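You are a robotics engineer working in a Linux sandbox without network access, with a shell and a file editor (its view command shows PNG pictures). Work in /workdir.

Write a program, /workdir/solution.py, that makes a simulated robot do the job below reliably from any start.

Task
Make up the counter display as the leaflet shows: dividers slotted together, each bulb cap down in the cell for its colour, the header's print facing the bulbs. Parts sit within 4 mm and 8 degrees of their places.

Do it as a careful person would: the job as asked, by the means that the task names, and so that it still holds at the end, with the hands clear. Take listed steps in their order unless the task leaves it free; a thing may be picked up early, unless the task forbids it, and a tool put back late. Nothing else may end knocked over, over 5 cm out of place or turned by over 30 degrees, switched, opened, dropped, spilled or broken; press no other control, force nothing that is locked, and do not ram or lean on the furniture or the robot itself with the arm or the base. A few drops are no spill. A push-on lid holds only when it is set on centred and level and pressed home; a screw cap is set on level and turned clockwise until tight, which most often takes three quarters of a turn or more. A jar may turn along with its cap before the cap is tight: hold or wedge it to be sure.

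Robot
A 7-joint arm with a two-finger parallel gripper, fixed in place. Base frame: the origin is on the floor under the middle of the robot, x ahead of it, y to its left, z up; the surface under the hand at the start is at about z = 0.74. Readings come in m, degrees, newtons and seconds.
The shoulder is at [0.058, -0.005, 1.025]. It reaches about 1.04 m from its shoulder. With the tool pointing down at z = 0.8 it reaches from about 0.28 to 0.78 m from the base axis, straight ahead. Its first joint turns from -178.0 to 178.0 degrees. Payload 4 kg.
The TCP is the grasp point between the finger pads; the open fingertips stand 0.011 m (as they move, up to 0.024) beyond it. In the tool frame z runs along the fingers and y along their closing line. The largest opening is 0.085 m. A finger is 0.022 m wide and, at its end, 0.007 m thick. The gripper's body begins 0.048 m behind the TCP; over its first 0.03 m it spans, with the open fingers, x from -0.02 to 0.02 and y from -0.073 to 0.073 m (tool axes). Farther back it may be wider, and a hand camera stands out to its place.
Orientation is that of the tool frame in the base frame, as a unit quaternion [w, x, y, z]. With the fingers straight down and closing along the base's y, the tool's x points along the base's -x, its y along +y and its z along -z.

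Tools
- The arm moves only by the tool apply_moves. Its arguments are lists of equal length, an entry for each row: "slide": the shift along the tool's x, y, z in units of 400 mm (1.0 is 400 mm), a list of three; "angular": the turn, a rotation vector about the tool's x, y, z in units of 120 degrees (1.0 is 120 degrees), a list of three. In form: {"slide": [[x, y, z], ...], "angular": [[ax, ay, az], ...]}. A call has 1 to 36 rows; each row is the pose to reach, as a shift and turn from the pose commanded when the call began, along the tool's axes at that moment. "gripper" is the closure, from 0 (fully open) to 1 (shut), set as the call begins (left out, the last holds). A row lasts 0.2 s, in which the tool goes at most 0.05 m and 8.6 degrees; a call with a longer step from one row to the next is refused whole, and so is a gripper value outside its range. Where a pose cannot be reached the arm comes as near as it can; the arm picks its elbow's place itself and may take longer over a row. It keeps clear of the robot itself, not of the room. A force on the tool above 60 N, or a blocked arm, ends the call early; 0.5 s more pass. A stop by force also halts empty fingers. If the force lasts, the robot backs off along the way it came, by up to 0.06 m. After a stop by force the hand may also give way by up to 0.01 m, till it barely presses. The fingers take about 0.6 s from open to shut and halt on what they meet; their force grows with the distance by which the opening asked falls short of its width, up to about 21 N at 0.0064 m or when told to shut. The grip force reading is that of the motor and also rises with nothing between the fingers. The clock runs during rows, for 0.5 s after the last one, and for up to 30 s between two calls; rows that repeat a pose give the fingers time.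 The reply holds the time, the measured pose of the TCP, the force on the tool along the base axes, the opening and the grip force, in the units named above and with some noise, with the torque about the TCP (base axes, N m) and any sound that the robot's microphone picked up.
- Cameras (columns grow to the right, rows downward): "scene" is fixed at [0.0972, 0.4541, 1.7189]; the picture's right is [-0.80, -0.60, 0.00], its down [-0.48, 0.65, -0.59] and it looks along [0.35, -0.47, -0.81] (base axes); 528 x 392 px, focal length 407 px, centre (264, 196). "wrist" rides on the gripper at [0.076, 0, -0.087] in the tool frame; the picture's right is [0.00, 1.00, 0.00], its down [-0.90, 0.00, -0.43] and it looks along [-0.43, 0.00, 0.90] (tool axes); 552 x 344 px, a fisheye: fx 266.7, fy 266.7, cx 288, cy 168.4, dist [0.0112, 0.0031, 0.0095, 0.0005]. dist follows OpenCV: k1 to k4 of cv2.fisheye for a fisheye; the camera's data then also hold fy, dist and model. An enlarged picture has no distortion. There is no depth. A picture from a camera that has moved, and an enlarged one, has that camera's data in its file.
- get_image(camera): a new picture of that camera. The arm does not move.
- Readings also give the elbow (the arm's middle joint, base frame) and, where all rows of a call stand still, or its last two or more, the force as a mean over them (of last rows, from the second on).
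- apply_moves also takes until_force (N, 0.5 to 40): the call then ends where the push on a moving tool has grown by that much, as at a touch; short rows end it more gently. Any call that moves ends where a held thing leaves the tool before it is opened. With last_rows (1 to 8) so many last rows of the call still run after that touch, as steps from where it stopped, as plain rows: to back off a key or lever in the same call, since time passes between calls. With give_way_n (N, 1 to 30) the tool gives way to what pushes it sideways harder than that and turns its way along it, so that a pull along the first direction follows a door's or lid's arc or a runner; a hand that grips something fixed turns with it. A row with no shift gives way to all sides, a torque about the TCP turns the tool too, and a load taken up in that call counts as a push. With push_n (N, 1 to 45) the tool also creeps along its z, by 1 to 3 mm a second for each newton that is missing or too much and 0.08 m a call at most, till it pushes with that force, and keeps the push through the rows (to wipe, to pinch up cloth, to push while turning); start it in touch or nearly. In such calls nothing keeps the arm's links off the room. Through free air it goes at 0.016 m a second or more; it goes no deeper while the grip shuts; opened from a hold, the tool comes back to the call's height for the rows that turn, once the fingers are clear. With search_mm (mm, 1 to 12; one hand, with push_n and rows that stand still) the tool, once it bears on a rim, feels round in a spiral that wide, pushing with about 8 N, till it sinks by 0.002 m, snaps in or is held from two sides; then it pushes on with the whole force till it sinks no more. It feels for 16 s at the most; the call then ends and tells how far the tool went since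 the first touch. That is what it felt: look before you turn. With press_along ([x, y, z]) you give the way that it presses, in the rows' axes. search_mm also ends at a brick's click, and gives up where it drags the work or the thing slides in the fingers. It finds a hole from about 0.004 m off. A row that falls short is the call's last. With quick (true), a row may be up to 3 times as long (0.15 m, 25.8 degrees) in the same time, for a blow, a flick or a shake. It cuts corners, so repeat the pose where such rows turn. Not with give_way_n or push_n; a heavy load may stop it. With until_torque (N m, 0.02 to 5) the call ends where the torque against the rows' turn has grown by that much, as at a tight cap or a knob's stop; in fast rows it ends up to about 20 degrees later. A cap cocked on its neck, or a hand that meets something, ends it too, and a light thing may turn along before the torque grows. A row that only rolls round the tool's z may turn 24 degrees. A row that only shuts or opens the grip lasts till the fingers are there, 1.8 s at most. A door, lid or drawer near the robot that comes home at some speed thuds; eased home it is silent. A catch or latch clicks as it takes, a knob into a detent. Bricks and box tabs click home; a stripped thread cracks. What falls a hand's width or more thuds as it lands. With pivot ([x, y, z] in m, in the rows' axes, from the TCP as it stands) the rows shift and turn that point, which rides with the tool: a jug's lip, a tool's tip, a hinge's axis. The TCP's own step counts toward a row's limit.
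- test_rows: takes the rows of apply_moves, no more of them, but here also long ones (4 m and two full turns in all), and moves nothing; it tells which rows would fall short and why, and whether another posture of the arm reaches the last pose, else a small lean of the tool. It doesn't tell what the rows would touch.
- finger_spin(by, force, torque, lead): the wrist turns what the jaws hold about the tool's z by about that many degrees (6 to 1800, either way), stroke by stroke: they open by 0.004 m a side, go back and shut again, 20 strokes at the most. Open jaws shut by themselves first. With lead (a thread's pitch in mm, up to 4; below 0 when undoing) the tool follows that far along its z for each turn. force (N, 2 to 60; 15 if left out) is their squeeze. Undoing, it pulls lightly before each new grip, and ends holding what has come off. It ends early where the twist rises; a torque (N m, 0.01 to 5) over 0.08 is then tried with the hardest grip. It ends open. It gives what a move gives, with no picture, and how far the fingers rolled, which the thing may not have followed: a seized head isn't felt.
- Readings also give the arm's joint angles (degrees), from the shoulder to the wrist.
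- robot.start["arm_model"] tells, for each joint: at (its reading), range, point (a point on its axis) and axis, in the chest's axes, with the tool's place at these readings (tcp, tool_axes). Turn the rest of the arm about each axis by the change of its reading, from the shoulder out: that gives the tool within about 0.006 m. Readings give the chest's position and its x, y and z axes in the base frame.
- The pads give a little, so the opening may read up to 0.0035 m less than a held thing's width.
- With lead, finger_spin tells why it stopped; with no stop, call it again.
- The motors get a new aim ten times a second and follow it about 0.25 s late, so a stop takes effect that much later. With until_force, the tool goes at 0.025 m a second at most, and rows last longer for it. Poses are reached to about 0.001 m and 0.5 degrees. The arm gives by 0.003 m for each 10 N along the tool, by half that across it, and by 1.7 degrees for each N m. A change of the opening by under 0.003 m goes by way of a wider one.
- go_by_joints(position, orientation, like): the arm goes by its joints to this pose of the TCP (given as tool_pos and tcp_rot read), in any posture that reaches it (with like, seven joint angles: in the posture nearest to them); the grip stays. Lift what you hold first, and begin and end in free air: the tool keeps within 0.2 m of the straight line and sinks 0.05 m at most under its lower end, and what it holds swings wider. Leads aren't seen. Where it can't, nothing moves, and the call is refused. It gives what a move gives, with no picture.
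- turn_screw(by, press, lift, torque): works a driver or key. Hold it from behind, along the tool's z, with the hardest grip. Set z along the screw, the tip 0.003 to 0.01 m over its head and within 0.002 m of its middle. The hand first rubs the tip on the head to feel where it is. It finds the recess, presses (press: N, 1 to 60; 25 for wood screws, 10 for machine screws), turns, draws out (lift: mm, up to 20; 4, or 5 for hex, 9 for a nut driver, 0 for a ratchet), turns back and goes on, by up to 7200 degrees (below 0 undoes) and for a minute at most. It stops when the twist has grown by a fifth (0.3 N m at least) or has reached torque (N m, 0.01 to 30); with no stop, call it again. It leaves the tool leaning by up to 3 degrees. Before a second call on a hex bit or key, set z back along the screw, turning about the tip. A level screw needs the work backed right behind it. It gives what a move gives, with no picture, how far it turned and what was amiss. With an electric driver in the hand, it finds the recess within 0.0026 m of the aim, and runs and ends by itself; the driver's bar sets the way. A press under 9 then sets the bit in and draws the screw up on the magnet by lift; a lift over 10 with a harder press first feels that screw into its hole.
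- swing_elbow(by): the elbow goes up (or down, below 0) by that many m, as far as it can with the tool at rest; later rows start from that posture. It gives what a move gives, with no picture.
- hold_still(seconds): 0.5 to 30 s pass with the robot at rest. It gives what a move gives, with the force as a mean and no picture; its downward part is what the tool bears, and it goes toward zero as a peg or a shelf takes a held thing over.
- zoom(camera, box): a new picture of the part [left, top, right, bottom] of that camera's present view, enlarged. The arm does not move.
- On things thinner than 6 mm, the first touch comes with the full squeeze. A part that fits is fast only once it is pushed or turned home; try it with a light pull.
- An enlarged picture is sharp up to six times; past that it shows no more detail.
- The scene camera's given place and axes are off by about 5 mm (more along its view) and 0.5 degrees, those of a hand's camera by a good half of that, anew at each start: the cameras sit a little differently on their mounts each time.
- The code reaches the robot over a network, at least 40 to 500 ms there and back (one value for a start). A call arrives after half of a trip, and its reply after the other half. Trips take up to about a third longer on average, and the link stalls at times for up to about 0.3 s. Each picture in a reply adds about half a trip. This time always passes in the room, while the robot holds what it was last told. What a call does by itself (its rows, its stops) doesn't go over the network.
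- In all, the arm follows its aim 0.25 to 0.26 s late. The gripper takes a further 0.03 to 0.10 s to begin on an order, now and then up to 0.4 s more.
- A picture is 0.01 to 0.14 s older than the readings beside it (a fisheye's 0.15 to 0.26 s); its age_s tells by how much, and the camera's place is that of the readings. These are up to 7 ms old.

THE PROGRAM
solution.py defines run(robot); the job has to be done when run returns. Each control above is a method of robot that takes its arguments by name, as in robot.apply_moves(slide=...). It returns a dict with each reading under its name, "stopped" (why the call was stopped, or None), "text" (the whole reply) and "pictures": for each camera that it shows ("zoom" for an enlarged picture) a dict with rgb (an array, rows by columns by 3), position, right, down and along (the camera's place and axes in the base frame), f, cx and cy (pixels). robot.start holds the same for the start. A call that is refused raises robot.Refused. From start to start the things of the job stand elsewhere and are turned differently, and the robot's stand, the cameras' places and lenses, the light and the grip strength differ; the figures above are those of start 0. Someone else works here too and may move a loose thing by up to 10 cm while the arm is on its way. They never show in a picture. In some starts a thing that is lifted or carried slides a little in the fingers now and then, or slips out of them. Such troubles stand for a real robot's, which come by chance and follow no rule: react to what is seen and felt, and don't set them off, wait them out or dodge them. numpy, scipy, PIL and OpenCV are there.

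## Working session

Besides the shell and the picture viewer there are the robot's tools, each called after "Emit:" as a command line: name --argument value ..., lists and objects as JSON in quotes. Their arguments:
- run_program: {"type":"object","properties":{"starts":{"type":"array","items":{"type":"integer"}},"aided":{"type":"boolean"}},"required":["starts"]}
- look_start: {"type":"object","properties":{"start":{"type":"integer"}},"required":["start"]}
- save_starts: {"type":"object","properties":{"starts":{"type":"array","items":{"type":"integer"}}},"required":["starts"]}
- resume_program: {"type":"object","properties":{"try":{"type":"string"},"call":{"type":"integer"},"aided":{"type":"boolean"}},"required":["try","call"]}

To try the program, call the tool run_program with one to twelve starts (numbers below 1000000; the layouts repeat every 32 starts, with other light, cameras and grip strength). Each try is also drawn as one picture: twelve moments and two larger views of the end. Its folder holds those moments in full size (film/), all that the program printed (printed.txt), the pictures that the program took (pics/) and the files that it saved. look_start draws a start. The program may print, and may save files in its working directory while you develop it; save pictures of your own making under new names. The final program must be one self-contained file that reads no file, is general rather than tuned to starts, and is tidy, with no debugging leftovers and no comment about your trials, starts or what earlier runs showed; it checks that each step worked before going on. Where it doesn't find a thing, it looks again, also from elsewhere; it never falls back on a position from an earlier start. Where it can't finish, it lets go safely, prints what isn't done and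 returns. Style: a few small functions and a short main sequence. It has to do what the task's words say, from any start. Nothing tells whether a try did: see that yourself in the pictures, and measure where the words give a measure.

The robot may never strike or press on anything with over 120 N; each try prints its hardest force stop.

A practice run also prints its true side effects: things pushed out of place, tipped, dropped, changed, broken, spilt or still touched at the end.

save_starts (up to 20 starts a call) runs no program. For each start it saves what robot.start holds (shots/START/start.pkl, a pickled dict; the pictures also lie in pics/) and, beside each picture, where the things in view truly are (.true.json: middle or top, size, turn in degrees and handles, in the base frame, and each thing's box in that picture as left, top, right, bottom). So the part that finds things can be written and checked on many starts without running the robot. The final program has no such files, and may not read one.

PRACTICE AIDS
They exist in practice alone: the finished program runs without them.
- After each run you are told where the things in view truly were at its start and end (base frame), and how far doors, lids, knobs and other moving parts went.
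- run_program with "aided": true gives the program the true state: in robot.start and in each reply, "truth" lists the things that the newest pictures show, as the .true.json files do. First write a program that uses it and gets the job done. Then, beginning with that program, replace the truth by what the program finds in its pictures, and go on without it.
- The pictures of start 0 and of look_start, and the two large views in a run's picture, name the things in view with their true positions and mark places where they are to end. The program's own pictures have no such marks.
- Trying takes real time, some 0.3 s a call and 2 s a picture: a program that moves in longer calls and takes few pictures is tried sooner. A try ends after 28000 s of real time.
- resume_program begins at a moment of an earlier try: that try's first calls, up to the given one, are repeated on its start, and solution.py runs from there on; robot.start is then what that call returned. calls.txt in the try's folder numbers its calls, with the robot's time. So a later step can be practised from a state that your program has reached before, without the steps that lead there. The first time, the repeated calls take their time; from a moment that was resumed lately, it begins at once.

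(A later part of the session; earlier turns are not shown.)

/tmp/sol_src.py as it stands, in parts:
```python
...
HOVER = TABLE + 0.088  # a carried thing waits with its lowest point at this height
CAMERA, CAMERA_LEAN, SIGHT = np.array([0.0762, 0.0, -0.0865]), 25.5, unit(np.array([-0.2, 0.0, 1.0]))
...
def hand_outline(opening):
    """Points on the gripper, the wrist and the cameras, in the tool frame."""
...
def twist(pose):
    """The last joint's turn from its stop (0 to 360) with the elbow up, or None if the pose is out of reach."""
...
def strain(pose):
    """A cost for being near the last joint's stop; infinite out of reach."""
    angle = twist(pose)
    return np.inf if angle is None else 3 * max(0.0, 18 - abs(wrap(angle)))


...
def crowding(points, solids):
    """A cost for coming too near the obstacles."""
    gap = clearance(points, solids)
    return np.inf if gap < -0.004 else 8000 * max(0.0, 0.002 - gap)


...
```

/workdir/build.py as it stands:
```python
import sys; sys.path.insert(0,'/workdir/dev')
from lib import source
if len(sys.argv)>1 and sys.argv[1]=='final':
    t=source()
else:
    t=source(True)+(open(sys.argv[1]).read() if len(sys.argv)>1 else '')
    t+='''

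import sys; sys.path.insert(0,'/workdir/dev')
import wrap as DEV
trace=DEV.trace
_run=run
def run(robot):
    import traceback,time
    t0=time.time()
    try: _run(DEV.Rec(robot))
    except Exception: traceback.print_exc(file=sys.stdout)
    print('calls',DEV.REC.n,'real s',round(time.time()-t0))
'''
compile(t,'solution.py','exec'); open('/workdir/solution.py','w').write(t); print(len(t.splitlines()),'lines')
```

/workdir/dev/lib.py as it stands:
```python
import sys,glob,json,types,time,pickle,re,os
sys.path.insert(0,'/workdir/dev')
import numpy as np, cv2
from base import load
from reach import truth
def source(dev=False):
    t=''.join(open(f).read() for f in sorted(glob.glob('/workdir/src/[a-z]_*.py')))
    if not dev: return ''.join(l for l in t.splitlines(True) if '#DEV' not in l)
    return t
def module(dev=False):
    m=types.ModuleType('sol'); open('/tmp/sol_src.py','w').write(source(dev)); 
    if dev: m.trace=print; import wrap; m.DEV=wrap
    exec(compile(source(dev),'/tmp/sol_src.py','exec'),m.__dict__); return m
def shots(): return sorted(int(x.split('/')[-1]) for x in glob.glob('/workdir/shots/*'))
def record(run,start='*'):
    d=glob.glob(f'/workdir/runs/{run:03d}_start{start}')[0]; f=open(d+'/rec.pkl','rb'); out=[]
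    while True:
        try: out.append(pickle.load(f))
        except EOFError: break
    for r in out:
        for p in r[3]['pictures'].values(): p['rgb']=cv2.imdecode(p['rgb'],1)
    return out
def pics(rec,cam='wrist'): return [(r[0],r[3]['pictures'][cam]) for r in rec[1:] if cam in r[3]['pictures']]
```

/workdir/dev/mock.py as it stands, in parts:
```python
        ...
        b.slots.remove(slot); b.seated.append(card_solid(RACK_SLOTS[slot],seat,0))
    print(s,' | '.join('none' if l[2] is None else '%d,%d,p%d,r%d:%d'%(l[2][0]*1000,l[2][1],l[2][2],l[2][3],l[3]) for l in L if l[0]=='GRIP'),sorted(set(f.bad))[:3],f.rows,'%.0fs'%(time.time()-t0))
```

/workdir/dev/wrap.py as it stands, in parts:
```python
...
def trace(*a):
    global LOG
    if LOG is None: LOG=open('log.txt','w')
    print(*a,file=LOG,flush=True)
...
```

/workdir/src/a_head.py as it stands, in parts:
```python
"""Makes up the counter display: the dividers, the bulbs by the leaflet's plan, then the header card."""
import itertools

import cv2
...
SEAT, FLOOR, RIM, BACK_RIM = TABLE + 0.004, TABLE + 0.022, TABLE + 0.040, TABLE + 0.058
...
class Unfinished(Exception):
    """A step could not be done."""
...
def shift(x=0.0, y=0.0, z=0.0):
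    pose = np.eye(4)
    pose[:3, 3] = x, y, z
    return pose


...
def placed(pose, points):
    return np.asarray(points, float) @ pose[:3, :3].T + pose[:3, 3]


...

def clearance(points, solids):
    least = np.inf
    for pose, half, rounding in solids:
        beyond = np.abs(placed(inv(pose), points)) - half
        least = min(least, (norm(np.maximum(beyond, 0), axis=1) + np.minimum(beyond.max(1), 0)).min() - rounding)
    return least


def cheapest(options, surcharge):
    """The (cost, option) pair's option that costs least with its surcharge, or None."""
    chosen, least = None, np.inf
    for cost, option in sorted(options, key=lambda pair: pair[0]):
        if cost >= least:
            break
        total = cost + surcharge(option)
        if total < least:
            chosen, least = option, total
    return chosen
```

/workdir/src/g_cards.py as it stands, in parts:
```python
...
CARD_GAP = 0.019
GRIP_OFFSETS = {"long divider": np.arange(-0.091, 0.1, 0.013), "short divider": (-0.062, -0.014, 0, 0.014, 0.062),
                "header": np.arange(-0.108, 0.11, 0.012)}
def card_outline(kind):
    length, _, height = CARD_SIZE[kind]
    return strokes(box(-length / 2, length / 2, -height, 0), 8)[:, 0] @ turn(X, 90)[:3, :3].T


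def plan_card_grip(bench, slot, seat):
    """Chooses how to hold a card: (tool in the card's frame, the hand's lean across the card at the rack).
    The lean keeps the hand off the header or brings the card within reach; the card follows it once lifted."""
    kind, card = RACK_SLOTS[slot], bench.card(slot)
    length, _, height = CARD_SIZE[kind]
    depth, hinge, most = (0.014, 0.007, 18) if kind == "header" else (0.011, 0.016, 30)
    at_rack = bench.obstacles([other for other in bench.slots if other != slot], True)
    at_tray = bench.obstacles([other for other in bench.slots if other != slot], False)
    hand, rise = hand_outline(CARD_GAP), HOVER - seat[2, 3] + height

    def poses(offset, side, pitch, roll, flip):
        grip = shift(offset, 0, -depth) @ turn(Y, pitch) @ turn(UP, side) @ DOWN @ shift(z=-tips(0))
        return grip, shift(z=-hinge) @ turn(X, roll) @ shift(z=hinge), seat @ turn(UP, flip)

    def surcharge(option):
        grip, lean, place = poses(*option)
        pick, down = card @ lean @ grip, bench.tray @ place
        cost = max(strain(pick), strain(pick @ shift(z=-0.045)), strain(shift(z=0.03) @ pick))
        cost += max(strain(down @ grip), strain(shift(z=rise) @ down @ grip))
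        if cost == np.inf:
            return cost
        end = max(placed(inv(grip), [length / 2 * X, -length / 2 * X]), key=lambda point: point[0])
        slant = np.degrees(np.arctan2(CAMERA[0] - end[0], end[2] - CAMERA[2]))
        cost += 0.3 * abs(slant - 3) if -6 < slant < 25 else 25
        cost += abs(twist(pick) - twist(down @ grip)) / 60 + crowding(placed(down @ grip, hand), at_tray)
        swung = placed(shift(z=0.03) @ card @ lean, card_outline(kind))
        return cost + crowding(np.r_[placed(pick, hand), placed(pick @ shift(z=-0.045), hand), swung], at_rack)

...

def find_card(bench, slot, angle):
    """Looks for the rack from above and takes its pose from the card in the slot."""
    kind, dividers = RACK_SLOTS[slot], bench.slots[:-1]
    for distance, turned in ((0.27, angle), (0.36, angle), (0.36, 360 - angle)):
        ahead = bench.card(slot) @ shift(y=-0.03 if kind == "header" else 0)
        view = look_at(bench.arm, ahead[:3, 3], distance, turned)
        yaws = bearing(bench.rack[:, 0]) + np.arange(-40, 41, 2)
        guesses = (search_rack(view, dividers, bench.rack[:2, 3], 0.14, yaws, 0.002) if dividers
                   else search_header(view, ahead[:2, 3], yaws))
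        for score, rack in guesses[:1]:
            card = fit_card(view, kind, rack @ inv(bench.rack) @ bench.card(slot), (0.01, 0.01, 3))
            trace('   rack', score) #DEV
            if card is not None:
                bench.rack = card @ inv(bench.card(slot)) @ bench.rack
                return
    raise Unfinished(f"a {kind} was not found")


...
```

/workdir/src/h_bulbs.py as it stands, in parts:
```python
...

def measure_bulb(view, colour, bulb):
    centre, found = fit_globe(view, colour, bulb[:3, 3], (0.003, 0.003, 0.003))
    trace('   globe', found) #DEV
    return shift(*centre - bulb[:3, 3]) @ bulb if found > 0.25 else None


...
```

```bash
cd /workdir; python - <<'E'
import re
def sub(f,a,b):
    t=open(f).read(); assert t.count(a)==1,(f,a,t.count(a)); open(f,'w').write(t.replace(a,b))
t=open('src/a_head.py').read()
i=t.index('def clearance')
t=t[:i]+'''def clearance(points, solids):
    least, columns = np.inf, np.vstack([points.T, np.ones(len(points))])
    for pose, half, rounding in solids:
        beyond = np.abs(inv(pose)[:3] @ columns) - half[:, None]
        depth = beyond.max(0).min()
        if depth - rounding < least:
            least = min(least, (depth if depth < 0 else norm(beyond.clip(0), axis=0).min()) - rounding)
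    return least


def cheapest(options, costs):
    """The option that costs least, or None. costs(*option) yields its costs, the quickly known ones first."""
    queue = [(0.0, i, option, costs(*option)) for i, option in enumerate(options)]
    while queue[0][0] < np.inf:
        total, i, option, rest = queue[0]
        cost = next(rest, None)
        if cost is None:
            trace('GRIP', option, total) #DEV
            return option
        heapq.heapreplace(queue, (total + cost, i, option, rest))
    return None
'''
t=t.replace('import itertools\n','import heapq\nimport itertools\n')
open('src/a_head.py','w').write(t)

t=open('src/g_cards.py').read()
i=t.index('    def surcharge'); j=t.index('def find_card')
t=t[:i]+'''    def costs(offset, side, pitch, roll, flip):
        yield 60 * abs(offset) + 0.7 * abs(pitch) + 0.6 * abs(roll)
        yield sight(offset, side, pitch)
        yield placing(offset, side, pitch, flip)
        grip, lean, place = poses(offset, side, pitch, roll, flip)
        pick = card @ lean @ grip
        yield max(strain(pick), strain(pick @ shift(z=-0.045)), strain(shift(z=0.03) @ pick))
        yield abs(twist(pick) - twist(bench.tray @ place @ grip)) / 60
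        yield crowding(np.r_[placed(pick, hand), placed(pick @ shift(z=-0.045), hand),
                             placed(shift(z=0.03) @ card @ lean, outline)], at_rack)

    @functools.cache
    def sight(offset, side, pitch):
        grip = poses(offset, side, pitch, 0, 0)[0]
        end = max(placed(inv(grip), [length / 2 * X, -length / 2 * X]), key=lambda point: point[0])
        slant = np.degrees(np.arctan2(CAMERA[0] - end[0], end[2] - CAMERA[2]))
        return 0.3 * abs(slant - 3) if -6 < slant < 25 else 25

    @functools.cache
    def placing(offset, side, pitch, flip):
        grip, _, place = poses(offset, side, pitch, 0, flip)
        down = bench.tray @ place @ grip
        return max(strain(down), strain(shift(z=rise) @ down)) + crowding(placed(down, hand), at_tray)

    best = cheapest(itertools.product(GRIP_OFFSETS[kind], (0, 180), range(-35, 36, 5), range(-most, most + 1, 3),
                                      (0,) if kind == "header" else (0, 180)), costs)
    if best is None:
        raise Unfinished(f"a {kind} is out of reach")
    return poses(*best)


'''+t[j:]
t=t.replace('hand, rise = hand_outline(CARD_GAP), HOVER','hand, outline, rise = hand_outline(CARD_GAP), card_outline(kind), HOVER')
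open('src/g_cards.py','w').write(t)
sub('src/a_head.py','import heapq\n','import functools\nimport heapq\n')

t=open('src/h_bulbs.py').read()
i=t.index('    def surcharge'); j=t.index('def measure_bulb')
t=t[:i]+'''    def costs(yaw, pitch, corner):
        yield abs(pitch)
        pick, held, seat = poses(yaw, pitch, corner)
        down = bench.tray @ seat @ inv(held)
        yield max(strain(pick), strain(pick @ shift(z=-0.06)), strain(shift(z=0.03) @ pick))
        yield max(strain(down), strain(shift(z=HOVER - SEAT) @ down))
        yield (abs(twist(pick) - now) + abs(twist(pick) - twist(down))) / 30
        yield crowding(placed(pick, wide), at_bulb)
        yield crowding(placed(shift(z=0.005) @ down, narrow), at_tray)

    best = cheapest(itertools.product(range(0, 360, 15), range(-40, 41, 8), (45, 135, 225, 315)), costs)
    return best and poses(*best)


'''+t[j:]
open('src/h_bulbs.py','w').write(t)
sub('dev/mock.py',"""'none' if l[2] is None else '%d,%d,p%d,r%d:%d'%(l[2][0]*1000,l[2][1],l[2][2],l[2][3],l[3])""","""'%d,%d,p%d,r%d:%d'%(l[1][0]*1000,l[1][1],l[1][2],l[1][3],l[2])""")
E
export OMP_NUM_THREADS=1 OPENBLAS_NUM_THREADS=1
(timeout 400 python -u dev/mock.py $(seq 0 15) > /tmp/m1.txt 2>&1 &  timeout 400 python -u dev/mock.py $(seq 16 31) > /tmp/m2.txt 2>&1; wait); cat /tmp/m1.txt /tmp/m2.txt
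```

```text
0 -52,0,p0,r0:4 | -52,0,p0,r21:17 | -14,0,p0,r0:3 | -14,0,p0,r0:2 | -14,0,p0,r0:2 | 47,180,p0,r0:3 [] 326 3s
1 51,180,p0,r3:5 | 51,180,p0,r21:16 | 14,180,p0,r0:3 | -14,0,p0,r0:3 | -14,0,p0,r0:3 | 47,180,p10,r18:21 [] 308 2s
2 51,180,p0,r0:3 | -52,0,p0,r21:16 | 14,180,p0,r0:3 | -14,0,p0,r0:3 | -14,0,p0,r0:3 | 47,180,p0,r15:12 [] 360 2s
3 -52,0,p0,r0:4 | -52,0,p0,r21:16 | -14,0,p0,r0:2 | -14,0,p0,r0:2 | -14,0,p0,r0:2 | 47,180,p0,r0:5 [] 318 2s
4 -52,0,p0,r0:4 | -52,0,p0,r21:17 | -14,0,p0,r0:2 | -14,0,p0,r0:2 | -14,0,p0,r0:2 | -48,0,p0,r0:4 [] 290 3s
5 -52,0,p0,r0:4 | -52,0,p0,r21:17 | -14,0,p0,r0:3 | -14,0,p0,r0:3 | -14,0,p0,r0:2 | 47,180,p0,r0:3 [] 308 3s
6 51,180,p0,r0:4 | -52,0,p0,r21:17 | -14,0,p0,r0:3 | -14,0,p0,r0:2 | -14,0,p0,r0:2 | 47,180,p5,r3:8 [] 333 3s
7 -52,0,p0,r0:4 | -52,0,p0,r21:17 | -14,0,p0,r0:3 | -14,0,p0,r0:3 | -14,0,p0,r0:2 | -48,0,p0,r0:3 [] 342 3s
8 -52,0,p0,r0:4 | -52,0,p0,r21:17 | -14,0,p0,r0:2 | -14,0,p0,r0:2 | -14,0,p0,r0:2 | 47,180,p0,r0:4 [] 301 3s
9 -52,0,p0,r0:4 | -52,0,p0,r21:17 | -14,0,p0,r0:3 | -14,0,p0,r0:2 | -14,0,p0,r0:2 | 47,180,p0,r6:7 [] 305 3s
10 -52,0,p0,r0:4 | -52,0,p0,r21:17 | -14,0,p0,r0:2 | -14,0,p0,r0:2 | -14,0,p0,r0:2 | -48,0,p0,r15:13 [] 300 3s
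11 -52,0,p0,r0:4 | -52,0,p0,r21:17 | -14,0,p0,r0:2 | -14,0,p0,r0:2 | -14,0,p0,r0:2 | -48,0,p0,r0:3 [] 310 2s
12 51,180,p0,r0:4 | -52,0,p0,r21:17 | -14,0,p0,r0:2 | -14,0,p0,r0:2 | -14,0,p0,r0:2 | 47,180,p0,r3:6 [] 325 3s
13 -52,0,p0,r0:4 | -52,0,p0,r21:17 | -14,0,p0,r0:2 | -14,0,p0,r0:2 | -14,0,p0,r0:2 | -48,0,p0,r0:4 [] 315 3s
14 51,180,p0,r0:5 | -52,0,p0,r21:17 | -14,0,p0,r0:2 | -14,0,p0,r0:2 | -14,0,p0,r0:2 | 47,180,p0,r18:15 [] 332 2s
15 -52,0,p0,r0:4 | -52,0,p0,r21:17 | -14,0,p0,r0:2 | -14,0,p0,r0:2 | -14,0,p0,r0:2 | -48,0,p0,r0:4 [] 345 4s
16 -52,0,p0,r0:4 | -52,0,p0,r21:17 | -14,0,p0,r0:2 | -14,0,p0,r0:2 | -14,0,p0,r0:2 | -36,0,p0,r18:16 [] 297 2s
17 -52,0,p0,r0:4 | -52,0,p0,r21:17 | -14,0,p0,r0:3 | -14,0,p0,r0:2 | -14,0,p0,r0:2 | -48,0,p0,r0:3 [] 348 3s
18 -52,0,p0,r0:4 | -52,0,p0,r21:17 | -14,0,p0,r0:2 | -14,0,p0,r0:2 | 14,180,p0,r0:2 | 47,180,p0,r0:5 [] 320 2s
19 -52,0,p0,r0:4 | -52,0,p0,r21:17 | -14,0,p0,r0:2 | -14,0,p0,r0:2 | -14,0,p0,r0:2 | -48,0,p0,r0:4 [] 335 3s
20 -52,0,p0,r0:4 | -52,0,p0,r21:17 | -14,0,p0,r0:2 | -14,0,p0,r0:2 | -14,0,p0,r0:2 | -36,0,p0,r3:7 [] 329 3s
21 -52,0,p0,r0:4 | -52,0,p0,r21:16 | -14,0,p0,r0:2 | -14,0,p0,r0:2 | -14,0,p0,r0:2 | 47,180,p0,r0:5 [] 322 3s
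22 -52,0,p0,r0:4 | -52,0,p0,r21:17 | -14,0,p0,r0:2 | -14,0,p0,r0:2 | -14,0,p0,r0:2 | 47,180,p0,r3:6 [] 323 3s
23 -52,0,p0,r0:4 | -52,0,p0,r21:17 | -14,0,p0,r0:2 | -14,0,p0,r0:2 | -14,0,p0,r0:3 | 47,180,p0,r0:6 [] 318 2s
24 51,180,p0,r0:4 | -52,0,p0,r21:16 | -14,0,p0,r0:3 | -14,0,p0,r0:3 | -14,0,p0,r0:3 | 47,180,p0,r18:14 [] 347 3s
25 -52,0,p0,r0:4 | -52,0,p0,r21:17 | -14,0,p0,r0:3 | -14,0,p0,r0:2 | -14,0,p0,r0:2 | 47,180,p0,r3:5 [] 307 2s
26 51,180,p0,r0:3 | 51,180,p0,r21:16 | -14,0,p0,r0:3 | -14,0,p0,r0:3 | 14,180,p0,r0:3 | 47,180,p0,r12:13 [] 357 3s
27 51,180,p0,r0:5 | -52,0,p5,r21:20 | 14,180,p0,r0:2 | -14,0,p0,r0:2 | -14,0,p0,r0:2 | 47,180,p5,r9:13 [] 355 2s
28 -52,0,p0,r0:4 | -52,0,p0,r21:17 | -14,0,p0,r0:2 | -14,0,p0,r0:2 | -14,0,p0,r0:2 | -48,0,p0,r12:11 [] 289 2s
29 -52,0,p0,r0:4 | -52,0,p0,r21:17 | -14,0,p0,r0:2 | -14,0,p0,r0:2 | -14,0,p0,r0:2 | 47,180,p0,r0:4 [] 295 3s
30 51,180,p0,r0:5 | -52,0,p0,r21:17 | -14,0,p0,r0:2 | -14,0,p0,r0:2 | -14,0,p0,r0:2 | 47,180,p10,r12:23 [] 357 3s
31 -52,0,p0,r0:4 | -52,0,p0,r21:17 | -14,0,p0,r0:2 | -14,0,p0,r0:2 | -14,0,p0,r0:2 | -48,0,p0,r0:4 [] 346 3s
```

```bash
cd /workdir; python build.py
```

```text
946 lines
```

Emit:
run_program --starts '[0]' --aided true

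```text
start 0: the program ran to its end; ended at 309 s after 139 calls; force stops 0; side effects: cd green2 is still touched; picture: runs/012_start0/film.png
truly, at the start (base frame, m): display tray middle [0.551, -0.004, 0.769], turned -90.0 degrees; long divider middle [0.588, 0.308, 0.761], turned -91.0 degrees; long divider middle [0.63, 0.307, 0.761], turned -91.0 degrees; short divider middle [0.462, 0.311, 0.761], turned -91.0 degrees; short divider middle [0.504, 0.31, 0.761], turned -91.0 degrees; short divider middle [0.546, 0.309, 0.761], turned -91.0 degrees; header card middle [0.669, 0.306, 0.823], turned -91.0 degrees; yellow party bulb middle [0.586, -0.468, 0.776], turned -158.0 degrees; blue party bulb middle [0.653, -0.403, 0.776], turned -90.0 degrees; green party bulb middle [0.306, -0.331, 0.776], turned -177.0 degrees; red party bulb middle [0.327, -0.252, 0.776], turned -65.0 degrees; blue party bulb middle [0.475, -0.336, 0.78], turned -90.0 degrees; green party bulb middle [0.369, -0.408, 0.776], turned 4.0 degrees; red party bulb middle [0.475, -0.212, 0.78], turned -90.0 degrees; yellow party bulb middle [0.351, -0.102, 0.776], turned 152.0 degrees; green party bulb middle [0.639, -0.277, 0.776], turned 79.0 degrees
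truly, at the end (base frame, m): display tray middle [0.551, -0.003, 0.769], turned -90.0 degrees; long divider middle [0.579, -0.004, 0.775], turned -90.0 degrees; long divider middle [0.517, -0.004, 0.775], turned -90.0 degrees; short divider middle [0.548, -0.066, 0.775], turned -180.0 degrees; short divider middle [0.549, -0.004, 0.775], turned -179.0 degrees; short divider middle [0.548, 0.058, 0.775], turned -180.0 degrees; header card middle [0.668, 0.305, 0.823], turned -91.0 degrees; blue party bulb middle [0.475, -0.336, 0.78], turned -90.0 degrees; red party bulb middle [0.475, -0.212, 0.78], turned -90.0 degrees; yellow party bulb middle [0.351, -0.102, 0.776], turned 152.0 degrees; green party bulb middle [0.61, 0.087, 0.806], turned 140.0 degrees; red party bulb middle [0.413, -0.212, 0.78], turned -90.0 degrees; yellow party bulb middle [0.647, -0.212, 0.776], turned 90.0 degrees; blue party bulb middle [0.427, -0.495, 0.776], turned 25.0 degrees; leaflet middle [0.827, 0.02, 0.873], turned -93.0 degrees; divider stand middle [0.567, 0.308, 0.755], turned -91.0 degrees
Not finished: a green bulb would not go in
calls 139 real s 241
```

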